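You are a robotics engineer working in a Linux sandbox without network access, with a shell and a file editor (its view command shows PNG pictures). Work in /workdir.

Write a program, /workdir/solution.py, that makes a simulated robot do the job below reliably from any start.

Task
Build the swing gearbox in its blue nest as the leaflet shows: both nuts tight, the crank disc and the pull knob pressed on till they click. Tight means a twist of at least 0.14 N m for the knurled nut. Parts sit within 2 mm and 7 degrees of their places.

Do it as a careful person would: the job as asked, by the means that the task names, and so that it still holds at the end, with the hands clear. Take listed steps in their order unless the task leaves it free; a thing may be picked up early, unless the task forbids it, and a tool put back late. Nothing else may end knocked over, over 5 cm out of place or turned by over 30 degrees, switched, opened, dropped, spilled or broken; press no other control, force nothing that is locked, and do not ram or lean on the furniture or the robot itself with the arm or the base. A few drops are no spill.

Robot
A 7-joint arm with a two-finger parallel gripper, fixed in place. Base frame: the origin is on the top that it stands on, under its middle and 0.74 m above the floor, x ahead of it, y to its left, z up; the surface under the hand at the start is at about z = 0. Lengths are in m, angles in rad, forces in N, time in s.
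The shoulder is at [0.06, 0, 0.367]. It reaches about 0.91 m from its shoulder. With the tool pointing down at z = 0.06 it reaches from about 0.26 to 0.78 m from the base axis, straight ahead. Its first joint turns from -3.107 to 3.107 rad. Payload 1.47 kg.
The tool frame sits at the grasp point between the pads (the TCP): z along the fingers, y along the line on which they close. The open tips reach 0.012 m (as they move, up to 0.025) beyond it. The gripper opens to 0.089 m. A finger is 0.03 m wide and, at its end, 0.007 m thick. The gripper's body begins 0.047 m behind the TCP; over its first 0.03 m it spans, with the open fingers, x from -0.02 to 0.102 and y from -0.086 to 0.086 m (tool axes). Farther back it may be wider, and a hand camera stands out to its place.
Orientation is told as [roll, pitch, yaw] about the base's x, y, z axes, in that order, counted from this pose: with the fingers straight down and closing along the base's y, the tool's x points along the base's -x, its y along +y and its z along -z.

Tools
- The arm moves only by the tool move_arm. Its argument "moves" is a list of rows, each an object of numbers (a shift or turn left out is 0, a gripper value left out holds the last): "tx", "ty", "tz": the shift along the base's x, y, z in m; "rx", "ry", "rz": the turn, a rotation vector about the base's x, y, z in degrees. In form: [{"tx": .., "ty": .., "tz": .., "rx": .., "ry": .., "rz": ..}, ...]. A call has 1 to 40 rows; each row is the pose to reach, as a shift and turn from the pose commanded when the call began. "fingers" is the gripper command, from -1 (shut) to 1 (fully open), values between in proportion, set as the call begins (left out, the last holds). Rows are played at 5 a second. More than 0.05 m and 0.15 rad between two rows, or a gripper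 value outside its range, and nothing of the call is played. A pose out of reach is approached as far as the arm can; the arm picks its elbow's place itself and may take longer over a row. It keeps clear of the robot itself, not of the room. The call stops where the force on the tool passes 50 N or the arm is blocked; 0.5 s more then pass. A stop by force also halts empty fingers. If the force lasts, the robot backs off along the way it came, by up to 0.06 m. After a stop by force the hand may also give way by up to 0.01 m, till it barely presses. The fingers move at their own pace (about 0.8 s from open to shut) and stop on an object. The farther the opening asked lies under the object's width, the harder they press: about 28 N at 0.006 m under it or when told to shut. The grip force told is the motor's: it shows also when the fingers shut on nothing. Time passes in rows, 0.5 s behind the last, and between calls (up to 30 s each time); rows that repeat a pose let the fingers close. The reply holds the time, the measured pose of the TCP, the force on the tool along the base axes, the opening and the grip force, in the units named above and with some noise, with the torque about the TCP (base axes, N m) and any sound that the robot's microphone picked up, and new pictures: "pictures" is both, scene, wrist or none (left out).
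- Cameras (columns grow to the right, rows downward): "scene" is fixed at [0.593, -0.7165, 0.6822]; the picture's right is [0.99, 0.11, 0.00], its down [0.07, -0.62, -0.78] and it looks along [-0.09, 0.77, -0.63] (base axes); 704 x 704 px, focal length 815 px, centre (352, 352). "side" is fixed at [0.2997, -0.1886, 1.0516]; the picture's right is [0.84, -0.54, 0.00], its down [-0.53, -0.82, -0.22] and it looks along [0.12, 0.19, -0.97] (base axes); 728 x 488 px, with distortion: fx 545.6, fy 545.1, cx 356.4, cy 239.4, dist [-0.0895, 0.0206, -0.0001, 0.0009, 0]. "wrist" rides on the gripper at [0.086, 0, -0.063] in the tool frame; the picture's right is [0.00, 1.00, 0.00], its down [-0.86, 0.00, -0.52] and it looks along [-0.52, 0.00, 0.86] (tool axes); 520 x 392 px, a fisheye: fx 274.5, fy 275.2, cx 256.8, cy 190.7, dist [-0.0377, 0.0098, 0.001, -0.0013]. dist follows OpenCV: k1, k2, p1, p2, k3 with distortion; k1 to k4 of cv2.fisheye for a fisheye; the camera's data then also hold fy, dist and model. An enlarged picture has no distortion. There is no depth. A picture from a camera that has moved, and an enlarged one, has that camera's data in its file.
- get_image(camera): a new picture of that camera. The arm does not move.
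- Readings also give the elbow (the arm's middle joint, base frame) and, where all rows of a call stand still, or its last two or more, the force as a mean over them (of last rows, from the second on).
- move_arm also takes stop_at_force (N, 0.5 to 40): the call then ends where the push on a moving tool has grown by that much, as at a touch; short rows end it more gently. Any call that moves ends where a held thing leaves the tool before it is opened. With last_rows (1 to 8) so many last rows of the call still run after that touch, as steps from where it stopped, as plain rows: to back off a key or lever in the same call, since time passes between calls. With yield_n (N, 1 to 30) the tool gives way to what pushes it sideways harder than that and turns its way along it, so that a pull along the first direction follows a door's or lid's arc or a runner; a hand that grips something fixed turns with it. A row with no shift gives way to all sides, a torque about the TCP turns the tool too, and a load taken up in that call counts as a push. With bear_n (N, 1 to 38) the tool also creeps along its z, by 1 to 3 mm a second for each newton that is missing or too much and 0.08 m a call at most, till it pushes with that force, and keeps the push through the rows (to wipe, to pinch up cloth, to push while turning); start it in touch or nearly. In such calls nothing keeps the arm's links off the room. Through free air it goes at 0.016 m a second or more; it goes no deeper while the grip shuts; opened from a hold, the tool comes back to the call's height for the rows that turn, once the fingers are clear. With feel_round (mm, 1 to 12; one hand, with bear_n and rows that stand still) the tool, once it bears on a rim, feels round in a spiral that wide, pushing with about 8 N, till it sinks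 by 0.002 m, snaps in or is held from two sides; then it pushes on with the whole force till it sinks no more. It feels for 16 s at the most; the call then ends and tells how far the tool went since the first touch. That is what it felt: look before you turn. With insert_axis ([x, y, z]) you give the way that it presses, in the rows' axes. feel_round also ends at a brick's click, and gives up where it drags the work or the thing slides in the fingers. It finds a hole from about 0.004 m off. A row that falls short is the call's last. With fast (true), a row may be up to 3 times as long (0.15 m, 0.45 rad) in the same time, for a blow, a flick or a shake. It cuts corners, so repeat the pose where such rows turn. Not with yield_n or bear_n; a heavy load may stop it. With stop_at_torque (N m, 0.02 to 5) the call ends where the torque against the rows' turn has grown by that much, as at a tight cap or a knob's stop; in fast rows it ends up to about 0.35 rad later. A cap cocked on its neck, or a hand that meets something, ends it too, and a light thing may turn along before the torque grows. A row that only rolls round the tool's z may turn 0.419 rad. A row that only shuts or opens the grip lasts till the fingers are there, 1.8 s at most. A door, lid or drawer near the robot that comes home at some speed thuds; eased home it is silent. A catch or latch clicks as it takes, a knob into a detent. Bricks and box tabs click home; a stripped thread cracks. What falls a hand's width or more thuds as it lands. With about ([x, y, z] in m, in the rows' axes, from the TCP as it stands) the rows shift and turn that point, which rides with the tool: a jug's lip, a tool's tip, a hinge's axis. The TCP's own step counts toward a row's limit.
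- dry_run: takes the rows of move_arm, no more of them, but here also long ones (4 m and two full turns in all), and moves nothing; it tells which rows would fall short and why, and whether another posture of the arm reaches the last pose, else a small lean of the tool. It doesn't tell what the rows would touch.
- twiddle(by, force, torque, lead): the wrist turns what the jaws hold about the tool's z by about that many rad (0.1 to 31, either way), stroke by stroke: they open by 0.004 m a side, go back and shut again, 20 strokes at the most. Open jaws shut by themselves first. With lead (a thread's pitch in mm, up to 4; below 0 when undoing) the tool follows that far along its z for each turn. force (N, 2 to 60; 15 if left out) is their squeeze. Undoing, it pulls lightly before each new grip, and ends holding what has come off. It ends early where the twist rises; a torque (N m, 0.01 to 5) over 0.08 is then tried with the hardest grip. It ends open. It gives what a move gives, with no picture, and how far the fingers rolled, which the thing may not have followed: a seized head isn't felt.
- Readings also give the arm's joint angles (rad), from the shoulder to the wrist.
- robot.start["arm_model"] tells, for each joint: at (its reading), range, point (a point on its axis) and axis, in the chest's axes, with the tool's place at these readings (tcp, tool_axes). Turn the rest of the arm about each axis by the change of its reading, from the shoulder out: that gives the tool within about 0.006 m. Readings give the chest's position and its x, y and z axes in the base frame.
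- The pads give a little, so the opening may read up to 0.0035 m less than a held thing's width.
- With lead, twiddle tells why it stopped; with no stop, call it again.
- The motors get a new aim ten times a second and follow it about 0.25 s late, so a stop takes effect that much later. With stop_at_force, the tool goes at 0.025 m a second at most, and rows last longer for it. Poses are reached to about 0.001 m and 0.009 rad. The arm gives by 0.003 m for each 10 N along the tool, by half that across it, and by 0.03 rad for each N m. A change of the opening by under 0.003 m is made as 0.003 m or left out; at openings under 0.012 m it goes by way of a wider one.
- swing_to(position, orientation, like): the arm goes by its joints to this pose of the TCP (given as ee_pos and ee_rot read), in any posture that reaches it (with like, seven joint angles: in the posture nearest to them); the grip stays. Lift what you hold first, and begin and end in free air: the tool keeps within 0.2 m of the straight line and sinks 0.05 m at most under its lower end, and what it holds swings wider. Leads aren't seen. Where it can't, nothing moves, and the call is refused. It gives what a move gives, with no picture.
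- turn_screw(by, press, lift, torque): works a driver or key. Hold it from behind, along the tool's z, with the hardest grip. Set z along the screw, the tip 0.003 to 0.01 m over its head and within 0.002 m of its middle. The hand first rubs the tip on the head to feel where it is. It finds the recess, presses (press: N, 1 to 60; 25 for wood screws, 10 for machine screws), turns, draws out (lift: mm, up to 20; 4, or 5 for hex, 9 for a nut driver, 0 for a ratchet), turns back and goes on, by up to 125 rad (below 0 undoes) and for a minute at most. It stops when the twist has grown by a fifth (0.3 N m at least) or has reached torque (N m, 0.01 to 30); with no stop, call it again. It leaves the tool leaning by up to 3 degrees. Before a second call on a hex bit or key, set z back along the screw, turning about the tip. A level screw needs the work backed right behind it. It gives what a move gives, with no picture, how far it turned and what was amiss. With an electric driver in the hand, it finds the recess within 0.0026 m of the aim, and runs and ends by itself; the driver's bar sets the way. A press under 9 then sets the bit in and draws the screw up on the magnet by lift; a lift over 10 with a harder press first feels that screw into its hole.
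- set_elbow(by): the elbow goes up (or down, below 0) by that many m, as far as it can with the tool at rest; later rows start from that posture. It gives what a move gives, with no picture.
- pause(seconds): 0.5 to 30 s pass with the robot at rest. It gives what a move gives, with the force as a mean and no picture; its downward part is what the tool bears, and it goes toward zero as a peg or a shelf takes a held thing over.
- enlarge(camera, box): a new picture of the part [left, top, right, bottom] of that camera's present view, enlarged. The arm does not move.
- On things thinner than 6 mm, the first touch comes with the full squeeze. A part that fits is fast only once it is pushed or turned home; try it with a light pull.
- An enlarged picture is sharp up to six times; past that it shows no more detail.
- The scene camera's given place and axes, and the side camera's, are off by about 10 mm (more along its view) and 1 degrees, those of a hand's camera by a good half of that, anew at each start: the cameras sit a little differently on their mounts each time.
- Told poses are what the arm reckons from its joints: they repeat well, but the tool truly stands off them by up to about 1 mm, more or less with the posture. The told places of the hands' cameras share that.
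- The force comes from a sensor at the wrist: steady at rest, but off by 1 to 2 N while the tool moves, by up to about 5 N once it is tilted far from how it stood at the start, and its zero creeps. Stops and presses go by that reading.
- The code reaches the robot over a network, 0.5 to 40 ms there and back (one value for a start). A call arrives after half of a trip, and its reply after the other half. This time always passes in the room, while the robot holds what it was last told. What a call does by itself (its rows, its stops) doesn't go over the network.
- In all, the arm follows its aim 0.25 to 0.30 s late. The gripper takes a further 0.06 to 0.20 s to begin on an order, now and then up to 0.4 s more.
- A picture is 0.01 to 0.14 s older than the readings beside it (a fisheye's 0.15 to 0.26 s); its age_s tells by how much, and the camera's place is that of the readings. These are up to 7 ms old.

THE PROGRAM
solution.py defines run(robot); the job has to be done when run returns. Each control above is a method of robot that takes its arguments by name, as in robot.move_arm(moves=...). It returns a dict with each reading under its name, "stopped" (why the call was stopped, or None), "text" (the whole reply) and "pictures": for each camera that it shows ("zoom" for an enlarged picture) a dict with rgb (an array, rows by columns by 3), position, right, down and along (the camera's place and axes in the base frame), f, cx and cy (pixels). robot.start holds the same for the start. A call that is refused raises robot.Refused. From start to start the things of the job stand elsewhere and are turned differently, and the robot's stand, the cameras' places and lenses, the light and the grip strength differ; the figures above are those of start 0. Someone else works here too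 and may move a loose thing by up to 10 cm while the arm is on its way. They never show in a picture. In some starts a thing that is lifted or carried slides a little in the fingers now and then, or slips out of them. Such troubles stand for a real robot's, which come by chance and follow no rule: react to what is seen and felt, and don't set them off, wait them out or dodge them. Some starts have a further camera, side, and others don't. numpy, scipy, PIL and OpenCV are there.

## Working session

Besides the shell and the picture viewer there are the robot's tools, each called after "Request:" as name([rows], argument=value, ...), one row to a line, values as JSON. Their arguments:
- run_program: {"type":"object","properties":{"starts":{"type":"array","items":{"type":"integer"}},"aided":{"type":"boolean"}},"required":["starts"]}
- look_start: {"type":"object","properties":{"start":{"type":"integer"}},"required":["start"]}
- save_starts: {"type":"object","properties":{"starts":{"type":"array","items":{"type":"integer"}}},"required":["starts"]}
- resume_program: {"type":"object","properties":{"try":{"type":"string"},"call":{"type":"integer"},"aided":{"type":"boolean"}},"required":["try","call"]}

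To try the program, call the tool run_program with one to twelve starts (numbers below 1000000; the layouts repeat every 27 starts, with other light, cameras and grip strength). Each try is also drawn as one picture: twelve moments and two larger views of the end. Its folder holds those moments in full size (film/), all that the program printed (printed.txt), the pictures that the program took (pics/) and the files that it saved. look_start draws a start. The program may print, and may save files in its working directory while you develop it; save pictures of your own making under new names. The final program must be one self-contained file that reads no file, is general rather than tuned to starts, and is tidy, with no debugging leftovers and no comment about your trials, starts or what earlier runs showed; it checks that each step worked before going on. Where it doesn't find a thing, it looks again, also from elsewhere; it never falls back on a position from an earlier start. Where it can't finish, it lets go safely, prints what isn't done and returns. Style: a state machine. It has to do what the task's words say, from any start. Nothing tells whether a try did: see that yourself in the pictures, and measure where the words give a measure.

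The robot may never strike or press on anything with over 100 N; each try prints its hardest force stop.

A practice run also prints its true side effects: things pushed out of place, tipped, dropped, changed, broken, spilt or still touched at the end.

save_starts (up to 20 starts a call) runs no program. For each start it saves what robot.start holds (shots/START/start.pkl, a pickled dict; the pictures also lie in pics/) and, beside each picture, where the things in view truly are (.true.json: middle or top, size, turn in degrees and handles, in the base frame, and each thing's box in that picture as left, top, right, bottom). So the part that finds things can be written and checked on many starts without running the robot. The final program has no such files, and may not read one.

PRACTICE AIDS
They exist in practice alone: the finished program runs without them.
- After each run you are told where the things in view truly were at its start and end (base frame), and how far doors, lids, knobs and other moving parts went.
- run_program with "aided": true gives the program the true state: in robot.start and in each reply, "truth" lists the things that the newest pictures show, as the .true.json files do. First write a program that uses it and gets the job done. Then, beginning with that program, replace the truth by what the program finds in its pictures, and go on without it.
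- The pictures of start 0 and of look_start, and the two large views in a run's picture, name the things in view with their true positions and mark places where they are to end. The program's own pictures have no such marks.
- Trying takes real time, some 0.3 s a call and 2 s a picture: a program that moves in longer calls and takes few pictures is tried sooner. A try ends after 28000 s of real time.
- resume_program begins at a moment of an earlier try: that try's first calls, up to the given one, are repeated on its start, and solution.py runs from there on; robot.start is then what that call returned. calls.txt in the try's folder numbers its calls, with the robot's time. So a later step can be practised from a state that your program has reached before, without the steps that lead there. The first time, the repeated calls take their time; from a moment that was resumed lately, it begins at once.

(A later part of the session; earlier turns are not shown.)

```bash
cd /workdir && cat src/d_arm.py src/g_plan.py
```

```text
# ---------------------------------------------------------------- the arm

class Chain:
    """The arm's kinematics, for many postures at once."""

    FLIP = 2.65                                 # the fifth joint with the wrist flipped, for near work

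    def __init__(self, start):
        model, chest = start['arm_model'], np.array(start['chest position'])
        self.zero = np.array(model['at'])
        self.points = np.array(model['point']) + chest
        self.axes = unit(np.array(model['axis']))
        self.tool = frame(*model['tool_axes'], model['tcp'] + chest)
        self.low, self.high = np.array(model['range']).T
        self.low[3] = 0.33                      # the elbow stays on this side of straight
        self.twists = np.zeros((7, 4, 4))
        for twist, point, axis in zip(self.twists, self.points, self.axes):
            twist[:3, :3] = np.cross(np.eye(3), axis)
            twist[:3, 3] = np.cross(point, axis)

    def forward(self, q):
        """The tool's poses, and a point and the direction of each joint's axis."""
        T = np.tile(np.eye(4), (len(q), 1, 1))
        points, axes = [], []
        for i, twist in enumerate(self.twists):
            points.append(T[:, :3, :3] @ self.points[i] + T[:, :3, 3])
            axes.append(T[:, :3, :3] @ self.axes[i])
            a = (q[:, i] - self.zero[i])[:, None, None]
            T = T @ (np.eye(4) + np.sin(a) * twist + (1 - np.cos(a)) * twist @ twist)
        return T @ self.tool, np.stack(points, 1), np.stack(axes, 1)

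    def postures(self, tools):
        """The ways to reach tool poses, with the wrist plain or flipped: the pose's index, joints, strain."""
        tools = np.asarray(tools)
        bearing = np.arctan2(tools[:, 1, 3], tools[:, 0, 3] - SHOULDER[0])
        upright = Rotation.from_rotvec(np.cross(-tools[:, :3, 2], Z)).apply(tools[:, :3, 0])
        roll = bearing - np.arctan2(upright[:, 1], upright[:, 0])
        seeds = []
        for flip, bend in [(0, 0.8), (self.FLIP, -0.5), (-self.FLIP, -0.5)]:
            seeds.append(np.tile([0, 0.3, 0, 2.1, flip, bend, 0], (len(tools), 1)))
            seeds[-1][:, 0], seeds[-1][:, 6] = bearing, wrap(roll - flip)
        index = np.tile(np.arange(len(tools)), 3)
        q, strain = self.solve(tools[index], np.vstack(seeds))
        found = np.isfinite(strain)
        return index[found], q[found], strain[found]

    def solve(self, tools, seeds):
        """Joint angles for tool poses, near the seeds, and their strain (infinite if out of reach)."""
        tools = np.asarray(tools)
        q = seeds + np.zeros((len(tools), 7))
        margin = np.array([0.2, 0.2, 0.2, 0.2, 0.2, 0.2, 0.25])
        weight = np.array([0, 0, 0.4, 0, 0.2, 0, 0])
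        flipped = np.abs(q[:, 4]) > np.pi / 2
        easy = np.outer(flipped * np.sign(q[:, 4]) * self.FLIP, np.arange(7) == 4)
        for _ in range(30):
            T, points, axes = self.forward(q)
            miss = np.hstack([400 * (tools[:, :3, 3] - T[:, :3, 3]),
                              50 * np.cross(T[:, :3, :3], tools[:, :3, :3], axis=1).sum(2)])
            J = np.concatenate([400 * np.cross(axes, T[:, None, :3, 3] - points), 100 * axes], 2)
            excess = q - np.clip(q, self.low + margin, self.high - margin)
            stiffness = weight + 0.05 + 150 * (excess != 0)
            step = np.linalg.solve(J @ J.transpose(0, 2, 1) + stiffness[:, None] * np.eye(7),
                                   J @ miss[..., None] - (weight * (q - easy) + 150 * excess)[..., None])[..., 0]
            q = q + step * np.minimum(1, 0.25 / (np.abs(step).max(1, keepdims=True) + 1e-9))
            if np.abs(step).max() < 2e-3:
                break
        strain = (3 * weight * (q - easy) ** 2 + 150 * excess ** 2).sum(1) + 0.3 * flipped
        strain += 3 * np.maximum(0.9 - q[:, 3], 0) ** 2 + 10 * np.maximum(q[:, 3] - 2.8, 0) ** 2
        reached = (np.linalg.norm(miss, axis=1) < 0.5) & (np.abs(q[:, 2]) < 0.9)
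        reached &= np.all((q > self.low + 0.08) & (q < self.high - 0.08), 1)
        return q, np.where(reached, strain, np.inf)

    def link_balls(self, q):
        """Centres and radii of balls that cover the forearm and the wrist."""
        points = self.forward(q)[1]
        forearm = [points[:, 3] + s * (points[:, 4] - points[:, 3]) for s in np.linspace(0, 0.8, 5)]
        return np.stack(forearm + [points[:, 4], points[:, 6]], 1), np.array([0.06] * 5 + [0.07, 0.055])


def effort(start, end):
    """How much of a way it is from one posture to another; a flip of the wrist counts extra."""
    return 0.45 * np.abs(end - start).max(-1) + 3 * (np.abs(end[..., 4] - start[..., 4]) > 1.5)


class Trouble(Exception):
    """A step that did not work; the state machine decides what follows."""


class Arm:
    """Moves the hand, clear of what is known to stand about."""

    CLUTTER = 0.040                             # no loose part stands higher
    MARGIN = 0.015
    UNKNOWN = 0.285                             # nor does the leaflet

    def __init__(self, robot):
        self.robot = robot
        self.chain = Chain(robot.start)
        self.floor = self.UNKNOWN               # the height that the hand stays over in free air
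        self.furniture = []                     # bodies that the whole arm keeps clear of
        self.work = []                          # bodies that the hand only passes over
        self.load = None                        # the held body, in the tool's frame
        self.clicked = False                    # whether a click has been heard since this was last cleared
        self.read(robot.start)

    def read(self, reply, aimed=None):
        """Takes in a reply. The pose aimed at, which the next rows count from, holds if the tool is about there."""
        self.tool = pose(reply['ee_pos'], Rotation.from_euler('xyz', reply['ee_rot']).as_rotvec()) @ DOWN
        there = aimed is not None and gap_between(aimed, self.tool) < 1.8 * MM and twist_between(aimed, self.tool) < DEG
        self.aimed = aimed if there else self.tool
        self.q = np.array(reply['joint angles'])
        self.opening = reply['opening']
        self.clicked |= any(sound in str(reply.get('heard')) for sound in ('snap', 'click'))
        self.still = False
        return reply

    def rest(self):
        """Lets the arm come to rest, as a picture is older than the readings beside it."""
        if not self.still:
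            self.read(self.robot.pause(seconds=0.5), self.aimed)
            self.still = True

    def play(self, tools, **options):
        """Plays rows through these poses."""
        rows = [dict(zip(('tx', 'ty', 'tz', 'rx', 'ry', 'rz'),
                         np.r_[T[:3, 3] - self.aimed[:3, 3], turn_between(self.aimed, T) / DEG].tolist()))
                for T in tools]
        if 'opening' in options:
            options['fingers'] = float(np.clip(2 * options.pop('opening') / FULL_OPENING - 1, -1, 1))
        return self.read(self.robot.move_arm(moves=rows, **options), None if 'bear_n' in options else tools[-1])

    def line(self, goal, step=0.03, **options):
        """Goes straight to a pose. Tells why it was stopped, if it was."""
        start = self.aimed
        turn, shift = turn_between(start, goal), goal[:3, 3] - start[:3, 3]
        count = int(np.clip(np.ceil(max(np.linalg.norm(shift) / step, np.linalg.norm(turn) / 0.14)), 1, 40))
        stopped = self.play([shifted(turned(start, s * turn), s * shift) for s in np.arange(1, count + 1) / count],
                            **options)['stopped']
        if stopped and 'on the row' in stopped:
            share = (self.tool[:3, 3] - start[:3, 3]) @ shift / max(shift @ shift, 1e-9)
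            self.aimed = shifted(turned(start, np.clip(share, 0, 1) * turn), share * shift)
        return stopped

    def stay(self, rows, **options):
        return self.play([self.aimed] * rows, **options)

    def open_to(self, opening):
        if abs(opening - self.opening) > 2 * MM:
            self.stay(1, opening=opening)

    def feel_to(self, goal, near, step=0.005, forces=(3.5, 3.5)):
        """Goes straight for a pose till it meets something; after a stop farther off than near it tries again."""
        for force in forces:
            stopped = self.line(goal, step, stop_at_force=force)
            if not stopped or gap_between(self.tool, goal) < near or self.dropped():
                break
        return stopped

    def dropped(self):
        return self.load is not None and self.opening < 2.5 * MM

    def rise(self, direction=Z):
        """Draws the hand back into free air. A held thing that resists is let go."""
        for _ in range(3):
            goal = self.cleared([self.aimed], direction, self.opening, self.load)[0]
            if gap_between(self.aimed, goal) < 1.5 * MM:
                break
            stopped = self.line(goal, 0.012, **({} if self.load is None else {'stop_at_force': 12}))
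            if stopped and self.load is not None and not self.dropped():
                self.load = None
                self.open_to(self.opening + 7 * MM)
                raise Trouble('the part would not come up')

    def cleared(self, tools, backs, opening, load):
        """These poses, each drawn back along its direction till the hand and its load are in free air."""
        tools = np.array(tools)
        for _ in range(40):
            lack = 5 * MM - room(tools, opening, self.work, self.floor, load)
            if lack.max() < 0.5 * MM:
                break
            tools[:, :3, 3] += backs * np.maximum(lack, 0)[:, None]
        return tools

    def arm_room(self, q):
        centres, radii = self.chain.link_balls(q)
        gaps = centres[..., 2] - self.floor
        for body in self.furniture + ROBOT[::2]:
            gaps = np.minimum(gaps, body.distance(centres))
        return (gaps - radii).min(1)

    def free_room(self, q, opening):
        """The gap in free air at each posture; over the bench a small one counts as enough."""
        tools = self.chain.forward(q)[0]
        low = room(tools, opening, self.work, self.floor, self.load) + self.MARGIN - 3 * MM
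        beside = room(tools, opening, self.furniture + ROBOT, load=self.load)
        return np.minimum.reduce([low, beside, self.arm_room(q)])

    def route(self, start, end):
        """Postures to swing through from start to end, or None."""
        needed = min(self.MARGIN, *self.free_room(np.array([start, end]), self.opening) - 2 * MM)
        for vias in self.detours(start, end):
            stops = np.array([start, *vias, end])
            legs = np.linspace(stops[:-1], stops[1:], 48, axis=1)
            tips = [self.chain.forward(leg)[0][:, :3, 3] for leg in legs]
            direct = all(np.linalg.norm(p - np.linspace(p[0], p[-1], len(p)), axis=1).max() < 0.16
                         and p[:, 2].min() > min(p[0, 2], p[-1, 2]) - 0.035 for p in tips)
            if direct and self.free_room(np.vstack(legs), self.opening).min() >= needed:
                return stops[1:]
        return None

    def detours(self, start, end):
        """Ever wider ways between two postures, as lists of postures on the way."""
        yield []
        for rise, shares in [(0.015, [0.5]), (0.04, [0.5]), (0.03, [0.3, 0.7]), (0.09, [0.5]), (0.05, [0, 0.5, 1]),
                             (0.12, [0.1, 0.5, 0.9]), (0.2, [0, 0.5, 1]), (0.3, [0, 0.5, 1])]:
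            share = np.array(shares)[:, None]
            seeds = start + share * (end - start)
            tools = self.chain.forward(seeds)[0]
            ends = self.chain.forward(np.array([start, end]))[0][:, 2, 3]
            tools[:, 2, 3] = ends[0] + share[:, 0] * (ends[1] - ends[0]) + rise
            for out in (0, 0.06, -0.06, -0.15):
                vias, strain = self.chain.solve([shifted(T, out * outward(T[:3, 3])) for T in tools], seeds)
                if np.isfinite(strain).all():
                    yield vias

    def travel(self, goal, q):
        """Goes through free air to a pose, in the posture q. Tells whether there was a way."""
        near = np.abs(q - self.q).max() < 0.35 and gap_between(self.tool, goal) < 0.02
        stops = np.array([q]) if near else self.route(self.q, q)
        if stops is None:
            return False
        for tool, like in zip([*self.chain.forward(stops)[0][:-1], goal], stops):
            orientation = Rotation.from_matrix((tool @ DOWN)[:3, :3]).as_euler('xyz')
            try:
                reply = self.robot.swing_to(position=tool[:3, 3].tolist(), orientation=orientation.tolist(),
                                            like=like.tolist())
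            except self.robot.Refused:
                return False
            if self.read(reply, tool)['stopped']:
                raise Trouble('stopped on the way: ' + reply['stopped'])
        return gap_between(self.tool, goal) < 5 * MM

    def take(self, ways):
        """Travels to the start of the best of these ways that it can get to; gives that way, or None."""
        for way in sorted(ways, key=lambda way: way.cost + 0.3 * effort(self.q, way.q))[:6]:
            if self.travel(way.before, way.q):
                return way
        return None

    def reach_best(self, tools, costs):
        """Travels to the cheapest of these poses that is free and in reach. Tells whether there was a way."""
        tools = np.asarray(tools)
        index, q, strain = self.chain.postures(tools)
        costs = np.asarray(costs)[index] + strain + effort(self.q, q)
        costs[self.free_room(q, self.opening) < 0.8 * self.MARGIN] = np.inf
        return any(np.isfinite(costs[i]) and self.travel(tools[index[i]], q[i]) for i in np.argsort(costs)[:8])


# ---------------------------------------------------------------- choosing poses

@dataclass
class Way:
    """A pose for the hand, the pose in free air that it is reached from, and the arm's posture there."""
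    cost: float
    index: int
    goal: np.ndarray
    before: np.ndarray
    q: np.ndarray


class Planner:
    """Chooses how to take a part and how to put it down, by clearance, reach and uprightness."""

    SLACK = 9 * MM                              # by how much the fingers are wider than a part they pass
    LEAN = 47 * DEG                             # the most that the hand leans
    REGRIP = 9.0                                # the demerit of putting a part down to take it anew
    STROKE = 2.62                               # how far the wrist rolls in a stroke of twiddle

    def __init__(self, arm, bench):
        self.arm, self.bench = arm, bench

    def ways(self, goals, openings, bodies, lean=LEAN, load=None, upward=False):
        """The ways to these poses from free air, along the fingers or straight down, best first."""
        arm, goals = self.arm, np.asarray(goals)
        leans = np.arccos(np.clip(-goals[:, 2, 2], -1, 1))
        index = np.flatnonzero(leans < lean)
        for opening in openings:
            index = index[room(goals[index], opening, [], 0.0) > 0.7 * MM]
        if not len(index):
            return []
        backs = np.tile(Z, (len(index), 1)) if upward else -goals[index, :3, 2]
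        befores = arm.cleared(goals[index], backs, max(openings), load)
        gap = np.min([room(goals[index], opening, bodies) for opening in openings]
                     + [room(goals[index] + share * (befores - goals[index]), max(openings), bodies)
                        for share in (0.2, 0.45)], 0)
        beside = np.min([room(T, max(openings), arm.furniture + ROBOT) for T in (goals[index], befores)], 0)
        costs = 4 * np.maximum(1 - gap / (5 * MM), 0) ** 2 + 4 * np.maximum(1 - beside / 0.025, 0) ** 2
        free = (gap > 0.3 * MM) & (beside > 5 * MM)
        if not free.any():
            return []
        index, befores, costs = index[free], befores[free], costs[free] + 0.05 * leans[index[free]] / DEG
        which, q, strain = arm.chain.postures(goals[index])
        if not len(which):
            return []
        above, more = arm.chain.solve(befores[which], q)
        costs = costs[which] + np.maximum(strain, more)
        costs[np.minimum(arm.arm_room(q), arm.arm_room(above)) < 0.01] = np.inf
        return [Way(costs[i], index[which[i]], goals[index[which[i]]], befores[which[i]], above[i])
                for i in np.argsort(costs) if np.isfinite(costs[i])]

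    def seatings(self, step, tool, width):
        """The ways to seat a part that the tool holds so; one for each of its symmetric turns at the most."""
        bench, kind, screwed = self.bench, step.kind, step.fastening == 'screw'
        if screwed and np.linalg.norm(tool[:2, 3] - tool[:2, 2] * (tool[2, 3] - 8 * MM) / tool[2, 2]) > 2 * MM:
            return []
        goals = shifted(bench.plate @ step.seat, step.landing * MM * Z) @ kind.symmetry @ tool
        ways = self.ways(goals, (width, width + 7 * MM), [bench.nest, *bench.assembly()], (5 if screwed else 25) * DEG,
                         Body(kind.shape, inverse(tool)), upward=True)
        if screwed:
            rolls = np.array([flat(0, 0, 0, a) for a in np.linspace(0, self.STROKE, 10)])
            ways = [way for way in ways if way.q[6] < self.arm.chain.high[6] - self.STROKE - 0.2
                    and room(way.goal @ rolls, width + 8 * MM, self.arm.furniture + ROBOT).min() > 8 * MM]
        return ways

    def pickings(self, step, part):
        """Grips and ways to take a part, best first. Those from which it can be seated directly are preferred."""
        kind, found = step.kind, []

        def least(grip):
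            return grip.cost + (grip.pitch > 25 * DEG) * (self.REGRIP + 0.1 * max(grip.pitch - self.LEAN, 0) / DEG)

        for grip in sorted(kind.grips, key=least):
            if found and least(grip) > 0.8 * min(way.cost for _, way in found):
                break
            ways = self.ways(part.pose @ kind.symmetry @ grip.tool, (grip.width, grip.width + self.SLACK),
                             [*self.bench.fixtures(), self.bench])
            seatings = self.seatings(step, grip.tool, grip.width) if ways else []
            for way in ways:
                onward = [seating.cost + kind.misturn(seating.index, way.index) + 0.3 * effort(way.q, seating.q)
                          for seating in seatings]
                way.cost += least(grip) + min(onward + [self.REGRIP * (grip.pitch <= 25 * DEG)])
                found.append((grip, way))
        return sorted(found, key=lambda item: item[1].cost + 0.3 * effort(self.arm.q, item[1].q))

    def pressings(self, cap, height, opening, spins):
        """The ways to set the fingertips on the top of a cap; if the hand must lean, it leans across their edge."""
        top = apply(cap.pose, height * Z)
        goals = [turned(flat(*top, yaw_of(cap.pose)) @ spin, np.cross(outward(top), Z) * lean * DEG)
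                 @ DOWN @ pose(-fingertip(opening) * Z) for lean in (0, 4, 8, 12) for spin in spins]
        ways = self.ways(goals, (opening,), self.bench.assembly(), upward=True)
        for way in ways:
            way.cost += 20 * abs(way.goal[2, 0])
        return ways

    def set_downs(self, kind, load, width):
        """The ways to put the held part down on a free spot, as nearly upright as the hand can lean."""
        bench, tool = self.bench, self.arm.tool
        upright = min((pose(turn=Y * lean * DEG) @ DOWN for lean in sorted(range(-45, 46), key=abs)),
                      key=lambda T: round(kind.tilt(T @ load.pose) / (1.5 * DEG)))
        height = max(-apply(upright, load.points)[:, 2].min(), MM - room([upright], width, [], 0.0)[0])
        upright = shifted(upright, np.r_[-apply(upright, load.middle)[:2], height])
        spots = bench.grid[::10, ::10].reshape(-1, 3)
        gaps = np.min([body.distance(spots + 3 * MM * Z) for body in [bench, *bench.fixtures()]], 0)
        gaps = np.min([gaps, *[body.distance(spots + 0.07 * Z) - 0.06 for body in bench.furniture + ROBOT]], 0)
        costs = (np.linalg.norm(spots - tool[:3, 3], axis=1) + 5 * np.maximum(kind.shape.radius + 0.05 - gaps, 0)
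                 + 3 * np.maximum(np.abs(np.linalg.norm((spots - SHOULDER)[:, :2], axis=1) - 0.45) - 0.12, 0))
        goals = [pose(spot * [1, 1, 0]) @ spin @ upright for spot in spots[np.argsort(costs)[:8:2]] for spin in SPINS[::2]]
        return self.ways(goals, (width, width + self.SLACK), [*bench.fixtures(), bench], load=load, upward=True)
```

```bash
cd /workdir && cat src/h_job.py
```

```text
# ---------------------------------------------------------------- the job

class Job:
    """The state machine. Each state is a method that gives the next state, or raises Trouble."""

    PATIENCE = 10                               # so many troubles are borne in one step

    def __init__(self, robot):
        self.robot = robot
        self.arm = Arm(robot)
        self.eyes = Eyes(robot, self.arm)
        self.bench = self.planner = None
        self.steps = list(STEPS)                # what is still to be done
        self.troubles = 0
        self.overview = []                      # the first wide views of the bench
        self.leads, self.dismissed = [], []     # places to look at for the part, and those that were in vain
        self.emptied = []                       # places that parts have been taken from
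        self.lookouts = []                      # points to take wide views of when the leads run out
        self.place, self.views = None, []       # where the part was last seen, and the views of it
        self.part = self.grip = self.way = self.goal = self.centred = None
        self.fastened = False

    @property
    def step(self):
        return self.steps[0]

    @property
    def kind(self):
        return self.step.kind

    def run(self):
        state = self.start
        while state and self.troubles < self.PATIENCE + 3:
            debug('STATE', state.__name__)
            try:
                state = state()
            except (Trouble, self.robot.Refused) as trouble:
                print(f'{state.__name__}: {trouble}')
                debug('TROUBLE', trouble)
                self.troubles += 1
                state = self.recover if self.troubles < self.PATIENCE else self.give_up
        if self.steps:
            print('Not done:', ', '.join(step.kind.name for step in self.steps))
        else:
            print('The gearbox is built.')

    # -- getting to know the bench

    def start(self):
        arm = self.arm
        arm.line(shifted(arm.aimed, Z * max(0.0, arm.floor + 0.03 - arm.tool[2, 3])), opening=FULL_OPENING)
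        self.place = find_nest(self.eyes.first.values())
        return self.search_nest if self.place is None else self.survey

    def search_nest(self):
        """Looks for the nest from high up, each time from elsewhere."""
        bearing = (0, 55, -55)[self.troubles % 3] * DEG
        self.eyes.go_and_see(apply(flat(SHOULDER[0], 0, 0, bearing), 0.45 * X), 0.42, (10, 20))
        self.place = find_nest([self.eyes.picture(camera) for camera in self.eyes.first])
        if self.place is None:
            raise Trouble('the nest was not seen')
        return self.survey

    def survey(self):
        """Measures the nest and its plate, the leaflet behind them, and how the hand's camera sits."""
        arm, eyes, nest = self.arm, self.eyes, self.place
        wide, close = [], []
        for side in sorted((nest[:3, 1], -nest[:3, 1]), key=lambda side: side @ arm.tool[:3, 0]):
            eyes.go_and_see(nest[:3, 3], 0.39, (10, 20), side)
            wide.append(eyes.picture())
            nest = find_nest(wide[-1:])
            if nest is None:
                raise Trouble('the nest was not where it had seemed to be')
            close.append(eyes.close_up(nest[:3, 3], 0.115))
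        eyes.trim_by_fingers([eyes.lens, *wide])
        eyes.retrim(eyes.trim, close)
        nest = fit_body(Body(NEST, nest), close, (3 * MM, 3 * MM, MM), (0, 0, 2 * DEG))[0].pose
        self.fence_off(wide, nest)

        eyes.go_and_see(apply(nest, PLATE_TOP * MM * Z), 0.18, (30,))
        close.append(eyes.close_up(apply(nest, PLATE_TOP * MM * Z), 0.1))
        eyes.trim_by_fingers([eyes.lens, *wide, close[-1]])
        eyes.retrim(eyes.trim, close)
        nest = eyes.trim_by_nest(close, [fit_body(Body(NEST, nest), [view], np.array([4, 4, 3]) * MM,
                                                  np.array([0.6, 0.6, 2]) * DEG)[0].pose for view in close])
        eyes.retrim(eyes.trim, wide)
        plate, support = max((fit_body(Body(PLATE, nest @ spin), close, np.array([0.7, 0.7, 0.2]) * MM,
                                       (0, 0, 0.6 * DEG), [Body(NEST, nest)]) for spin in SPINS[::18]),
                             key=lambda result: result[1])
        if support < 0.42:
            raise Trouble('the plate was not seen in the nest')
        nest = min(nest @ SPINS[::18], key=lambda T: twist_between(T, plate.pose))
        debug('survey', round(support, 2), nest[:3, 3], yaw_of(nest) / DEG, apply(inverse(nest), plate.pose[:3, 3]) / MM, eyes.trim[:3, 3] / MM)
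        self.fence_off(wide, nest)
        self.bench = Bench(nest, plate.pose, arm.furniture)
        self.planner, self.overview = Planner(arm, self.bench), wide
        for view in wide:
            self.bench.note(view)
        return self.begin_step

    def fence_off(self, views, nest):
        """Finds the leaflet, on either long side of the nest; from then on the hand may go low."""
        for spin in SPINS[::18]:
            leaflet = find_leaflet(views, nest @ spin)
            if leaflet is not None:
                self.arm.furniture = [Body(LEAFLET.shape, leaflet @ LEAFLET.pose), Body(LEAFLET_BACK, leaflet)]
                self.arm.work, self.arm.floor = [Body(WORKSPACE, nest)], Arm.CLUTTER
                return
        raise Trouble('the leaflet was not seen')

    # -- finding a part

    def begin_step(self):
        if not self.steps:
            return self.finish
        debug('STEP', self.kind.name)
        self.troubles, self.fastened = 0, False
        leads = [lead for lead in self.bench.leads(self.kind, self.overview)
                 if all(gap_between(lead, place) > 0.015 for place in self.emptied)]
        return self.seek(leads[:1], (leads + [self.bench.plate])[0][:3, 3])

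    def seek(self, leads, near):
        """Sets out the search: these leads, then wide views of a point, of the nest and of all round it."""
        nest = self.bench.nest.pose
        ring = [apply(nest, (x, y, 0)) for x, y in [(0.3, 0.05), (0.3, -0.2), (0, -0.25), (-0.3, -0.2), (-0.3, 0.05)]]
        self.leads, self.dismissed = leads, []
        self.lookouts = [(near * [1, 1, 0], None), (nest[:3, 3], nest[:3, 1]), (nest[:3, 3], -nest[:3, 1]),
                         *[(point, None) for point in ring]]
        return self.find

    def look_round(self):
        """Takes the next wide view, for new leads."""
        if not self.lookouts:
            self.troubles += 3
            raise Trouble(f'the {self.kind.name} was not found')
        point, facing = self.lookouts.pop(0)
        if self.eyes.try_to_see(point, 0.33, (10, 20), facing):
            view = self.eyes.picture()
            self.bench.note(view)
            self.leads = [lead for lead in self.bench.leads(self.kind, [view])
                          if all(gap_between(lead, place) > 0.012 for place in self.dismissed)][:2]
        return self.find

    def find(self):
        """Looks closely at the next lead."""
        if not self.leads:
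            return self.look_round
        kind, lead = self.kind, self.leads.pop(0)
        self.dismissed.append(lead)
        centre = apply(lead, kind.face * MM * Z)
        if not self.eyes.try_to_see(centre, 0.19, (5, 12)):
            return self.find
        self.views = [self.eyes.close_up(centre, 0.055 + 0.6 * kind.shape.radius)]
        for self.place in self.bench.leads(kind, self.views, 0.3)[:2]:
            self.part = self.bench.identify(kind, self.place, self.views)
            if self.part is not None:
                self.bench.note(self.views[0], self.part)
                return self.approach
        return self.find

    # -- taking it

    def approach(self):
        """Brings the open hand near the part, and measures the part again from there."""
        arm, kind = self.arm, self.kind
        for self.grip, self.way in self.planner.pickings(self.step, self.part)[:6]:
            arm.open_to(self.grip.width + Planner.SLACK)
            if arm.travel(self.way.before, self.way.q):
                break
        else:
            raise Trouble(f'there is no way to take the {kind.name}')
        debug('grip', self.grip.width, round(self.grip.pitch / DEG), round(self.grip.cost, 2), round(self.way.cost, 2), self.way.q)
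        self.views.append(self.eyes.close_up(self.part.middle, kind.shape.radius + 0.015))
        self.part = self.bench.identify(kind, self.place, self.views)
        if self.part is None:
            raise Trouble(f'the {kind.name} is no longer where it was')
        self.goal = min(self.part.pose @ kind.symmetry @ self.grip.tool, key=lambda T: twist_between(T, self.way.goal))
        as_planned = gap_between(self.goal, self.way.goal) < 3.5 * MM and twist_between(self.goal, self.way.goal) < 6 * DEG
        return self.grasp if as_planned or len(self.views) > 3 else self.approach

    def grasp(self):
        """Goes down round the part, pinches it and lifts it."""
        arm, width = self.arm, self.grip.width
        goal = shifted(self.goal, Z * max(0.0, 0.7 * MM - room([self.goal], width, [], 0.0)[0]))
        arm.line(shifted(goal, self.way.before[:3, 3] - self.way.goal[:3, 3]))
        if arm.feel_to(goal, 1.5 * MM) and gap_between(arm.tool, goal) > 2 * MM:
            raise Trouble(f'the fingers met something beside the {self.kind.name}')
        arm.stay(1, opening=0.0)
        if not -4 * MM < arm.opening - width < 2 * MM:
            raise Trouble(f'the fingers did not close on the {self.kind.name}')
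        held = inverse(arm.tool) @ self.part.pose
        arm.load = Body(self.kind.shape, shifted(held, -Y * apply(held, self.grip.middle)[1]))
        self.emptied.append(self.place)
        arm.rise()
        return self.carry

    def carry(self):
        """Brings the part over its seat, or goes on to put it down for a better grip."""
        self.check_hold()
        self.way = self.arm.take(self.seatings())
        return self.set_down if self.way is None else self.aim

    def check_hold(self):
        if self.arm.dropped():
            raise Trouble(f'the {self.kind.name} slipped out of the fingers')

    def seatings(self):
        ways = self.planner.seatings(self.step, inverse(self.arm.load.pose), self.grip.width)
        for way in ways:
            way.cost += self.kind.misturn(way.index)
        return [way for way in ways if np.isfinite(way.cost)]

    def measure_load(self):
        """Measures how the part lies in the fingers; gives it where it now is."""
        arm = self.arm
        self.check_hold()
        expected = Body(arm.load.shape, arm.tool @ arm.load.pose)
        view = self.eyes.close_up(expected.middle, expected.shape.radius + 0.01)
        self.check_hold()
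        expected = Body(arm.load.shape, arm.tool @ arm.load.pose)
        trials = [(*fit_body(expected, [view], np.array(shift) * MM, np.array(turn) * DEG, axes=arm.tool[:3, :3]), handicap)
                  for shift, turn, handicap in [((0.6, 0.3, 0.8), (0.15, 0.8, 1), 0), ((2, 0.3, 4), (0.15, 7, 1), 0.1)]]
        held, support, _ = max(trials, key=lambda trial: trial[1] - trial[2])
        debug('held', [(round(t[1], 2), np.round(apply(inverse(arm.tool), t[0].middle) / MM - arm.load.middle / MM, 1), np.round(arm.tool[:3, :3].T @ turn_between(expected.pose, t[0].pose) / DEG, 1)) for t in trials])
        arm.load = Body(held.shape, inverse(arm.tool) @ held.pose)
        return held

    def set_down(self):
        """Puts the part down on a free spot, to take it anew."""
        self.troubles += 1
        self.put_down()
        if self.troubles >= self.PATIENCE:
            return self.give_up
        return self.seek([self.place], self.place[:3, 3])

    def put_down(self):
        arm = self.arm
        self.measure_load()
        way = arm.take(self.planner.set_downs(self.kind, arm.load, self.grip.width))
        if way is None:
            raise Trouble(f'there is no free spot for the {self.kind.name}')
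        self.check_hold()
        arm.feel_to(shifted(way.goal, 6 * MM * Z), 0.0)
        arm.feel_to(shifted(way.goal, -4 * MM * Z), 6 * MM, 2 * MM)
        self.place = flat(*apply(arm.tool, arm.load.middle)[:2])
        self.let_go(-arm.tool[:3, 2])

    def let_go(self, direction=Z):
        self.arm.load = None
        self.arm.open_to(self.arm.opening + 8 * MM)
        self.arm.rise(direction)

    # -- seating it

    def sight(self, blocker):
        centre = apply(self.bench.plate, 0.025 * Z)
        view = self.eyes.close_up(centre, 0.085)
        return view, *self.bench.sight(view, [blocker])

    def aim(self):
        """Measures the held part and its seat with the one camera, and lines them up."""
        arm, step = self.arm, self.step
        held = self.measure_load()
        ways = [way for way in self.seatings() if twist_between(way.goal, arm.tool) < 22 * DEG
                and abs(way.q[4] - arm.q[4]) < 1]
        if not ways:
            return self.set_down
        self.way = min(ways, key=lambda way: way.cost + 0.05 * twist_between(way.goal, arm.tool) / DEG)
        _, plate, nest = self.sight(held)
        self.goal, self.centred = [shifted(T @ step.seat, step.landing * MM * Z) @ self.kind.symmetry[self.way.index]
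                                   @ inverse(arm.load.pose) for T in (plate, nest)]
        arm.line(arm.cleared([self.goal], Z, arm.opening, arm.load)[0])
        return self.insert

    def insert(self):
        """Lowers the part till it bears; if that is too early, it feels round for the way in."""
        arm, step, goal = self.arm, self.step, self.goal
        self.check_hold()
        arm.clicked = False
        entry = shifted(goal, (step.entry - step.landing + 2.5) * MM * Z)
        if gap_between(arm.aimed, entry) > 6 * MM and arm.feel_to(entry, 0.0):
            raise Trouble(f'the {self.kind.name} met something above its place')
        if step.centring and not arm.feel_to(shifted(goal, 5 * MM * Z), 0.0, 2 * MM, (3.5, 10)):
            goal = self.centred
            arm.line(shifted(goal, 5 * MM * Z), stop_at_force=10)
        arm.feel_to(shifted(goal, -4 * MM * Z), 5 * MM, 2 * MM, (3.5, 10))
        if not self.is_down(goal):
            arm.stay(3, bear_n=8, feel_round=3, insert_axis=[0, 0, -1])
            if not self.is_down(goal):
                raise Trouble(f'the {self.kind.name} did not go into its place')
        arm.work.append(Body(self.kind.shape, shifted(self.bench.plate @ step.seat, step.landing * MM * Z)))
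        if step.fastening == 'screw':
            return self.tighten
        self.let_go()
        return self.check

    def is_down(self, goal):
        """Whether the held part is as low as it is with the tool at the goal; it may have slid in the fingers."""
        self.check_hold()
        debug('height', round((self.arm.tool[2, 3] - goal[2, 3]) / MM, 1), np.round((self.arm.tool[:2, 3] - goal[:2, 3]) / MM, 1))
        if self.arm.tool[2, 3] - goal[2, 3] < 1.7 * MM:
            return True
        lowest = shifted(self.bench.plate @ self.step.seat, self.step.landing * MM * Z)[2, 3]
        return self.measure_load().pose[2, 3] - lowest < 1.2 * MM

    def tighten(self):
        """Runs the nut down its stud till the twist has risen."""
        arm, upright = self.arm, self.arm.tool
        arm.load = None
        for _ in range(6):
            reply = arm.read(self.robot.twiddle(by=20, force=15, torque=0.19, lead=0.8))
            self.fastened = 'torque' in str(reply['stopped'])
            if self.fastened:
                break
            roll = Rotation.from_matrix((inverse(upright) @ arm.tool)[:3, :3]).as_rotvec()[2]
            arm.line(shifted(upright @ flat(0, 0, 0, roll), Z * (arm.tool[2, 3] - upright[2, 3])))
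        arm.rise()
        return self.check

    def press(self):
        """Presses the cap on from above, ever harder till it clicks. The fingers straddle a crank pin."""
        arm, kind = self.arm, self.kind
        opening, spins = (11 * MM, SPINS[::18]) if kind.mark else (0.0, SPINS)
        height = self.kind.shape.pieces[self.kind.shape.pieces[:, 4] > 5 * MM, 7].max()
        arm.open_to(opening)
        arm.rise()
        way = arm.take(self.planner.pressings(self.part, height, opening, spins))
        if way is None:
            raise Trouble(f'there is no way to press on the {kind.name}')
        arm.feel_to(shifted(way.goal, -4 * MM * Z), 6 * MM, 2 * MM)
        for force in (12, 24, 38, 38):
            if not arm.clicked:
                arm.stay(10, bear_n=force, insert_axis=[0, 0, -1])
        self.fastened = arm.clicked
        arm.line(way.before)
        if not self.fastened:
            self.troubles += 3
        return self.check

    def sits(self):
        """Whether the part is seen in its place."""
        step, kind, bench = self.step, self.kind, self.bench
        try:
            view, plate, _ = self.sight(Body(kind.shape, bench.plate @ step.seat))
        except Trouble:
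            return False
        seat = plate @ step.seat
        self.part, support = fit_body(by_mark(kind, Body(kind.shape, seat), [view]), [view], np.array([0.4, 0.4, 2]) * MM,
                                      np.array([1.5, 1.5, 1.5]) * DEG, bench.assembly(plate))
        off = self.part.pose[:3, 3] - seat[:3, 3]
        tilt = angle_between(self.part.pose[:3, 2], seat[:3, 2])
        debug('check', round(support, 2), np.round(off / MM, 1), round(tilt / DEG, 1), self.fastened)
        return (support > 0.35 and np.linalg.norm(off[:2]) < 1.6 * MM and tilt < 5 * DEG
                and off[2] < (1.2 + step.landing * (not self.fastened)) * MM)

    def check(self):
        """Looks whether the part sits in its place; in doubt, also from other sides."""
        step, kind, bench = self.step, self.kind, self.bench
        centre, (x, y, _) = apply(bench.plate, step.seat[:3, 3]), bench.plate[:3, :3].T
        if not (self.sits() or any(self.eyes.try_to_see(centre, 0.16, (30, 38), side) and self.sits() for side in (y, x, -x))):
            raise Trouble(f'the {kind.name} does not sit in its place')
        if step.fastening == 'press' and not (self.fastened or self.arm.clicked):
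            return self.press if self.troubles < self.PATIENCE else self.give_up
        if step.fastening == 'screw' and not self.fastened:
            raise Trouble('the nut is not tight')
        bench.built.append(Body(kind.shape, step.seat))
        self.steps.pop(0)
        return self.begin_step

    # -- ending, well or badly

    def recover(self):
        """Gets the hand into free air, and goes on with what it holds or looks for the part again."""
        arm = self.arm
        if self.bench is None:
            return self.search_nest
        if not self.steps:
            return None
        if arm.load is not None and not arm.dropped():
            arm.rise()
            return self.carry if self.troubles % 3 else self.set_down
        near = apply(arm.tool, fingertip(arm.opening) * Z)
        self.let_go()
        return self.seek([], near)

    def give_up(self):
        """Puts down whatever is held and takes the hand away."""
        if self.arm.load is not None and not self.arm.dropped():
            self.arm.rise()
            self.put_down()
        return self.finish

    def finish(self):
        self.let_go()
        self.arm.line(shifted(self.arm.aimed, 0.06 * Z))
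        self.arm.open_to(FULL_OPENING)


def run(robot):
    Job(robot).run()
```

```bash
cd /workdir && cat src/c_vis.py
```

```text
# ---------------------------------------------------------------- pictures

@dataclass
class Patch:
    """A patch of colour: its place (x along its length), size, pixels, and how much mat lies round it."""
    pose: np.ndarray
    length: float
    width: float
    area: np.ndarray
    on_mat: float


class View:
    """One picture, its camera, and its colours as they compare with the bench's mat."""

    def __init__(self, picture, mat=None):
        self.rgb = picture['rgb']
        self.size = np.array(self.rgb.shape[1::-1])
        self.told = self.eye = frame(picture['right'], picture['down'], picture['along'], picture['position'])
        self.focal = np.array([picture['f'], picture.get('fy', picture['f'])])
        self.centre = np.array([picture['cx'], picture['cy']])
        self.fisheye, self.dist = picture.get('model') == 'fisheye', picture.get('dist', (0, 0))
        self.hand = []
        self.smooth = cv2.GaussianBlur(self.rgb.astype(np.float32), (0, 0), 0.9)
        red, green, blue = np.moveaxis(np.log(self.smooth + 6), -1, 0)
        tint = np.dstack([red - green, blue - green, green])
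        greenish = (red - green < -0.3) & (blue < green) & (green > 3.4)
        self.mat = np.median(tint[greenish], 0) if greenish.mean() > 0.02 or mat is None else mat
        self.tint = tint - self.mat

    def bend(self, r):
        """The distance from the picture's centre, over the focal length, for a ray of slope r."""
        r = np.arctan(r) if self.fisheye else r
        return r * (1 + self.dist[0] * r ** 2 + self.dist[1] * r ** 4)

    def pixels(self, points):
        """The pixels of points given in the camera's frame."""
        slope = points[..., :2] / np.maximum(points[..., 2:], 1e-4)
        r = np.linalg.norm(slope, axis=-1, keepdims=True) + 1e-12
        return self.centre + self.focal * slope * self.bend(r) / r

    def project(self, points):
        return self.pixels(apply(inverse(self.eye), points))

    def ground(self, pixels, height=0.0):
        """Where the rays of these pixels meet a level plane."""
        bent = (np.asarray(pixels, float) - self.centre) / self.focal
        radius = np.linalg.norm(bent, axis=-1, keepdims=True) + 1e-12
        slopes = np.tan(np.linspace(0, 1.4 if self.fisheye else 1.1, 400))
        slope = bent / radius * np.interp(radius, self.bend(slopes), slopes)
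        rays = np.concatenate([slope, np.ones_like(radius)], -1) @ self.eye[:3, :3].T
        return self.eye[:3, 3] + rays * (height - self.eye[2, 3]) / np.minimum(rays[..., 2:], -1e-3)

    def inside(self, pixels, border=2):
        return np.all((pixels > border) & (pixels < self.size - 1 - border), -1)

    def scale(self, point):
        """Pixels to the metre at a point."""
        return self.focal[0] / max(apply(inverse(self.eye), point)[2], 0.01)

    def hidden(self, points, bodies):
        hidden = np.zeros(len(points), bool)
        for body in bodies + self.hand:
            T = inverse(body.pose)
            slack = 0.8 * MM if any(body is hand for hand in self.hand) else -0.2 * MM
            hidden |= body.shape.hides(apply(T, points), apply(T, self.eye[:3, 3]), slack)
        return hidden

    def mask(self, colour):
        """The pixels of a named colour."""
        red, blue, light = np.moveaxis(self.tint, -1, 0)
        neutral = (red > 0.27) & (red < 0.85) & (blue > -0.12) & (blue < 0.42)
        if colour == 'mat':
            return (red < 0.27) & (np.abs(blue - 0.3 * red) < 0.17)
        if colour == 'blue':
            return (blue > 0.45) & (red < 0.45)
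        if colour == 'red':
            return (red > 0.95) & (blue > -0.3)
        if colour == 'yellow':
            return blue < -0.35
        if colour == 'black':
            return neutral & (light < -0.6)
        if colour == 'cream':
            return (red > 0.2) & (red < 0.75) & (blue > -0.2) & (blue < 0.11)
        if colour == 'white':
            return neutral & (light > -0.2)
        return neutral

    def silhouette(self, mask):
        """The view with no other edges than those of a mask."""
        view = copy.copy(self)
        view.smooth = cv2.GaussianBlur(np.dstack([np.float32(mask) * 100] * 3), (0, 0), 1.5)
        return view

    def outline(self, body):
        """The pixels that a body covers."""
        mask = np.zeros(self.rgb.shape[:2], np.uint8)
        T, border = inverse(self.eye) @ body.pose, np.float32([(0, 0), (1, 0), (1, 1), (0, 1)] * self.size)
        for hull in body.shape.hulls:
            points = apply(T, hull)
            points = points[points[:, 2] > 0.01]
            if len(points) > 2:
                area, shown = cv2.intersectConvexConvex(cv2.convexHull(np.float32(self.pixels(points))), border)
                if area > 0:
                    cv2.fillConvexPoly(mask, np.int32(shown * 8), 1, shift=3)
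        return mask > 0

    def clear(self, bodies=()):
        """The pixels that neither the hand nor any of these bodies covers."""
        covered = np.zeros(self.rgb.shape[:2], np.uint8)
        for body in [*self.hand, *bodies]:
            covered |= self.outline(body)
        return cv2.dilate(covered, np.ones((7, 7))) == 0

    def sample(self, image, points):
        """An image's values at the pixels of some points; 0 outside the picture."""
        pixels = self.project(points)
        column, row = np.moveaxis(np.clip(np.rint(pixels), 0, self.size - 1).astype(int), -1, 0)
        return image[row, column] * self.inside(pixels, 0)

    def patches(self, mask, height, closing=1):
        """The connected patches of a mask, as they would lie on a level plane."""
        mask = cv2.morphologyEx(np.uint8(mask), cv2.MORPH_CLOSE, np.ones((2 * closing + 1,) * 2))
        mat = self.mask('mat')
        found = []
        for contour in cv2.findContours(mask, cv2.RETR_EXTERNAL, cv2.CHAIN_APPROX_NONE)[0]:
            if len(contour) < 8:
                continue
            border = np.float32(self.ground(contour[:, 0], height)[:, :2] / MM)
            (x, y), sides, angle = cv2.minAreaRect(border)
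            area = cv2.drawContours(np.zeros_like(mask), [contour], 0, 1, -1)
            ring = cv2.dilate(area, np.ones((11, 11))) > cv2.dilate(area, np.ones((5, 5)))
            found.append(Patch(flat(x * MM, y * MM, height, (angle + 90 * (sides[1] > sides[0])) * DEG),
                               max(sides) * MM, min(sides) * MM, area > 0, mat[ring].mean() if ring.any() else 0.0))
        return found

    def contrasts(self, pixels, normals, width, run):
        """Colour steps along each normal, averaged over a run of edge: their strengths and offsets."""
        offsets = np.arange(-width - 2, width + 3)
        across = pixels[:, None] + offsets[:, None] * normals[:, None]
        tangents = normals[:, None, ::-1] * [1, -1]
        profile = np.mean([cv2.remap(self.smooth, np.float32(across + s * run * tangents), None, cv2.INTER_LINEAR,
                                     borderMode=cv2.BORDER_REPLICATE) for s in np.linspace(-1, 1, 7)], 0)
        change = profile[:, 2:] - profile[:, :-2]
        step = np.sqrt((change ** 2).mean(2) + 4 * change.var(2))
        before, here, after = step[:, :-2], step[:, 1:-1], step[:, 2:]
        contrast = here / (profile[:, 2:-2].mean(2) + 40)
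        strength = ((here >= before) & (here > after)) * contrast ** 2 / (contrast ** 2 + 0.05 ** 2)
        shift = np.clip((after - before) / (2 * (2 * here - before - after) + 1e-6), -0.5, 0.5)
        return strength, offsets[2:-2] + shift


class Edges:
    """The visible edges of a body in a view, and how they move with the unknowns of a fit."""

    def __init__(self, view, body, blockers, places):
        eye = inverse(places[0])[:3, 3]
        points, tangents = body.shape.edges(eye)
        pixels = view.pixels(apply(places[0], points))
        keep = view.inside(pixels) & (apply(places[0], points)[:, 2] > 0.01)
        keep[keep] = ~view.hidden(apply(body.pose, points[keep]),
                                  [body] + [b for b in blockers if b.shape is not body.shape])
        points, tangents, self.pixels = points[keep], tangents[keep], pixels[keep]
        self.normals = unit(view.pixels(apply(places[0], points + 1e-4 * tangents)) - self.pixels)[:, ::-1] * [1, -1]
        self.motion = np.stack([((view.pixels(apply(T, points)) - self.pixels) * self.normals).sum(1)
                                for T in places[1:]], 1)
        self.view, self.scale = view, view.scale(body.middle)
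        self.noise = np.full(len(points), np.hypot(0.6, 0.12 * MM * self.scale))

    def measure(self, width):
        return self.view.contrasts(self.pixels, self.normals, width, max(1.5, 0.9 * MM * self.scale))


def fit(scene, spread, blockers=()):
    """Finds the unknowns x for which the edges of scene(x) lie on edges in the pictures.

    scene(x) lists (view, camera pose, body); spread is how far from 0 each unknown may well be.
    Gives x and the share of the edges that were found.
    """
    spread = np.asarray(spread, float)
    random, u, support = np.random.default_rng(0), np.zeros(len(spread)), 0.0
    for reach in (1.0, 0.2, 0.0):
        trials = [scene((u + d) * spread) for d in np.vstack([0 * u, 0.02 * np.eye(len(u))])]
        groups = [Edges(sights[0][0], sights[0][2], list(blockers), [inverse(eye) @ b.pose for _, eye, b in sights])
                  for sights in zip(*trials)]
        groups = [g for g in groups if len(g.pixels) > 5]
        if not groups:
            return u * spread, 0.0
        J = np.vstack([g.motion for g in groups]) / 0.02
        noise = np.concatenate([g.noise for g in groups])
        weight = np.concatenate([np.full(len(g.noise), min(1, 60 / len(g.noise))) for g in groups])
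        sway = reach * np.linalg.norm(J, axis=1)
        width = int(np.clip(2.5 * np.percentile(sway, 90) + 3 * noise.max(), 4, 90))
        strength, offset = map(np.vstack, zip(*[g.measure(width) for g in groups]))
        blur = np.maximum(noise, 0.12 * sway)
        starts = [0 * u]
        if reach:
            sigma = float(np.median(blur))
            table = np.minimum(cv2.GaussianBlur(np.float32(strength), (2 * int(3 * sigma) + 1, 1), sigma) * 2.5 * sigma, 1)
            tries = reach * random.normal(size=(2000, len(u))) * random.uniform(0.3, 1.3, (2000, 1))
            some = slice(None, None, 1 + len(J) // 500)
            column = np.clip(np.rint(tries @ J[some].T).astype(int) + width, 0, 2 * width)
            merit = table[some][np.arange(column.shape[1]), column] @ weight[some]
            starts += list(tries[np.argsort(-merit)[:4]])
        results = []
        for d in starts:
            for sigma in np.linspace(1.5 * blur, noise, 8):
                error = offset - (J @ d)[:, None]
                likely = strength ** 2 * np.exp(-0.5 * (error / sigma[:, None]) ** 2)
                total = likely.sum(1) + 1e-9
                w = weight * total / (total + 0.15) / sigma ** 2
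                pull = J.T @ (w * (likely * error).sum(1) / total) - (u + d)
                d = d + np.linalg.solve(J.T @ (w[:, None] * J) + np.eye(len(u)), pull)
            found = (strength * np.exp(-0.5 * ((offset - (J @ d)[:, None]) / (1.5 * noise[:, None])) ** 2)).max(1)
            results.append((found @ weight - 0.25 * (u + d) @ (u + d), found @ weight / weight.sum(), d))
        _, support, d = max(results, key=lambda result: result[0])
        u = u + d
    return u * spread, support


def fit_body(body, views, shift, turn=(0, 0, 0), blockers=(), axes=np.eye(3)):
    """Fits a body's pose, free to shift along and to turn about the given axes by about so much.

    The pose is as the last view has it; the cameras of the others may be a little off against that.
    """
    def moved(x):
        return Body(body.shape, shifted(turned(body.pose, axes @ x[3:6], body.middle), axes @ x[:3]))

    def scene(x):
        trial, drifts = moved(x), np.r_[x[6:], 0, 0, 0].reshape(-1, 3)
        return [(view, shifted(view.eye, drift), trial) for view, drift in zip(views, drifts)]

    x, support = fit(scene, np.r_[shift, turn, [0.4 * MM] * 3 * (len(views) - 1)], blockers)
    return moved(x), support


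def by_mark(kind, body, views):
    """The body, turned about its axis so that its mark is where the views show it."""
    if not kind.mark:
        return body
    sign, points = kind.mark
    poses = body.pose @ kind.symmetry
    redness = [sum(view.sample(view.tint[..., 0], apply(T, np.array(points) * MM)).mean() for view in views)
               for T in poses]
    return Body(body.shape, poses[np.argmax(sign * np.array(redness))])


def find_nest(views):
    """The pose of the blue patch most like the nest, but for half a turn; or None."""
    found = []
    for view in views:
        for patch in view.patches(view.mask('blue'), 10 * MM):
            misfit = abs(np.log(patch.length / 0.175 + 1e-9)) + abs(np.log(patch.width / 0.09 + 1e-9))
            if misfit < 0.8 and patch.on_mat > 0.3 and np.linalg.norm((patch.pose[:3, 3] - SHOULDER)[:2]) < 0.85:
                found.append((misfit - 0.3 * patch.on_mat, shifted(patch.pose, -10 * MM * Z)))
    return min(found, key=lambda item: item[0])[1] if found else None


def find_leaflet(views, nest):
    """The leaflet's pose, from the line where its paper meets the mat behind the nest; or None."""
    xs = np.linspace(-205, 205, 28)
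    paper = [(x, 6, 6) for x in xs] + [(x, 6, 6) for x in (-205, -198, 198, 205) for _ in range(3)]
    mat = [(x, -8, 0) for x in xs] + [(x, 2, 0) for x in (-222, -215, 215, 222) for _ in range(3)]
    points, sign = np.array(paper + mat) * MM, np.repeat([1, -1], len(paper))
    images = [cv2.blur(np.float32(1 - 2 * view.mask('mat')) * view.clear(ROBOT), (3, 3)) for view in views]
    random, best, spread = np.random.default_rng(0), np.array([0, 0.17, 0]), np.array([0.2, 0.1, 0.22])
    for count in (5000, 1200, 500):
        x, y, yaw = (best + spread * random.uniform(-1, 1, (count, 3))).T[..., None]
        at = apply(nest, np.stack([x + np.cos(yaw) * points[:, 0] - np.sin(yaw) * points[:, 1],
                                   y + np.sin(yaw) * points[:, 0] + np.cos(yaw) * points[:, 1],
                                   0 * x + points[:, 2]], -1))
        seen = np.clip(sum(view.sample(image, at) for view, image in zip(views, images)), -1, 1)
        merit = (seen * sign).mean(1)
        best, spread = np.c_[x, y, yaw][merit.argmax()], spread * [0.35, 0.15, 0.2]
    if merit.max() < 0.6:
        return None
    board = Body(LEAFLET.shape, nest @ flat(best[0], best[1], 0, best[2]) @ LEAFLET.pose)
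    board, _ = fit_body(board, views, (4 * MM, 2 * MM, 0.1 * MM), (0, 0, 0.7 * DEG), ROBOT, nest[:3, :3])
    return board.pose @ inverse(LEAFLET.pose)
```

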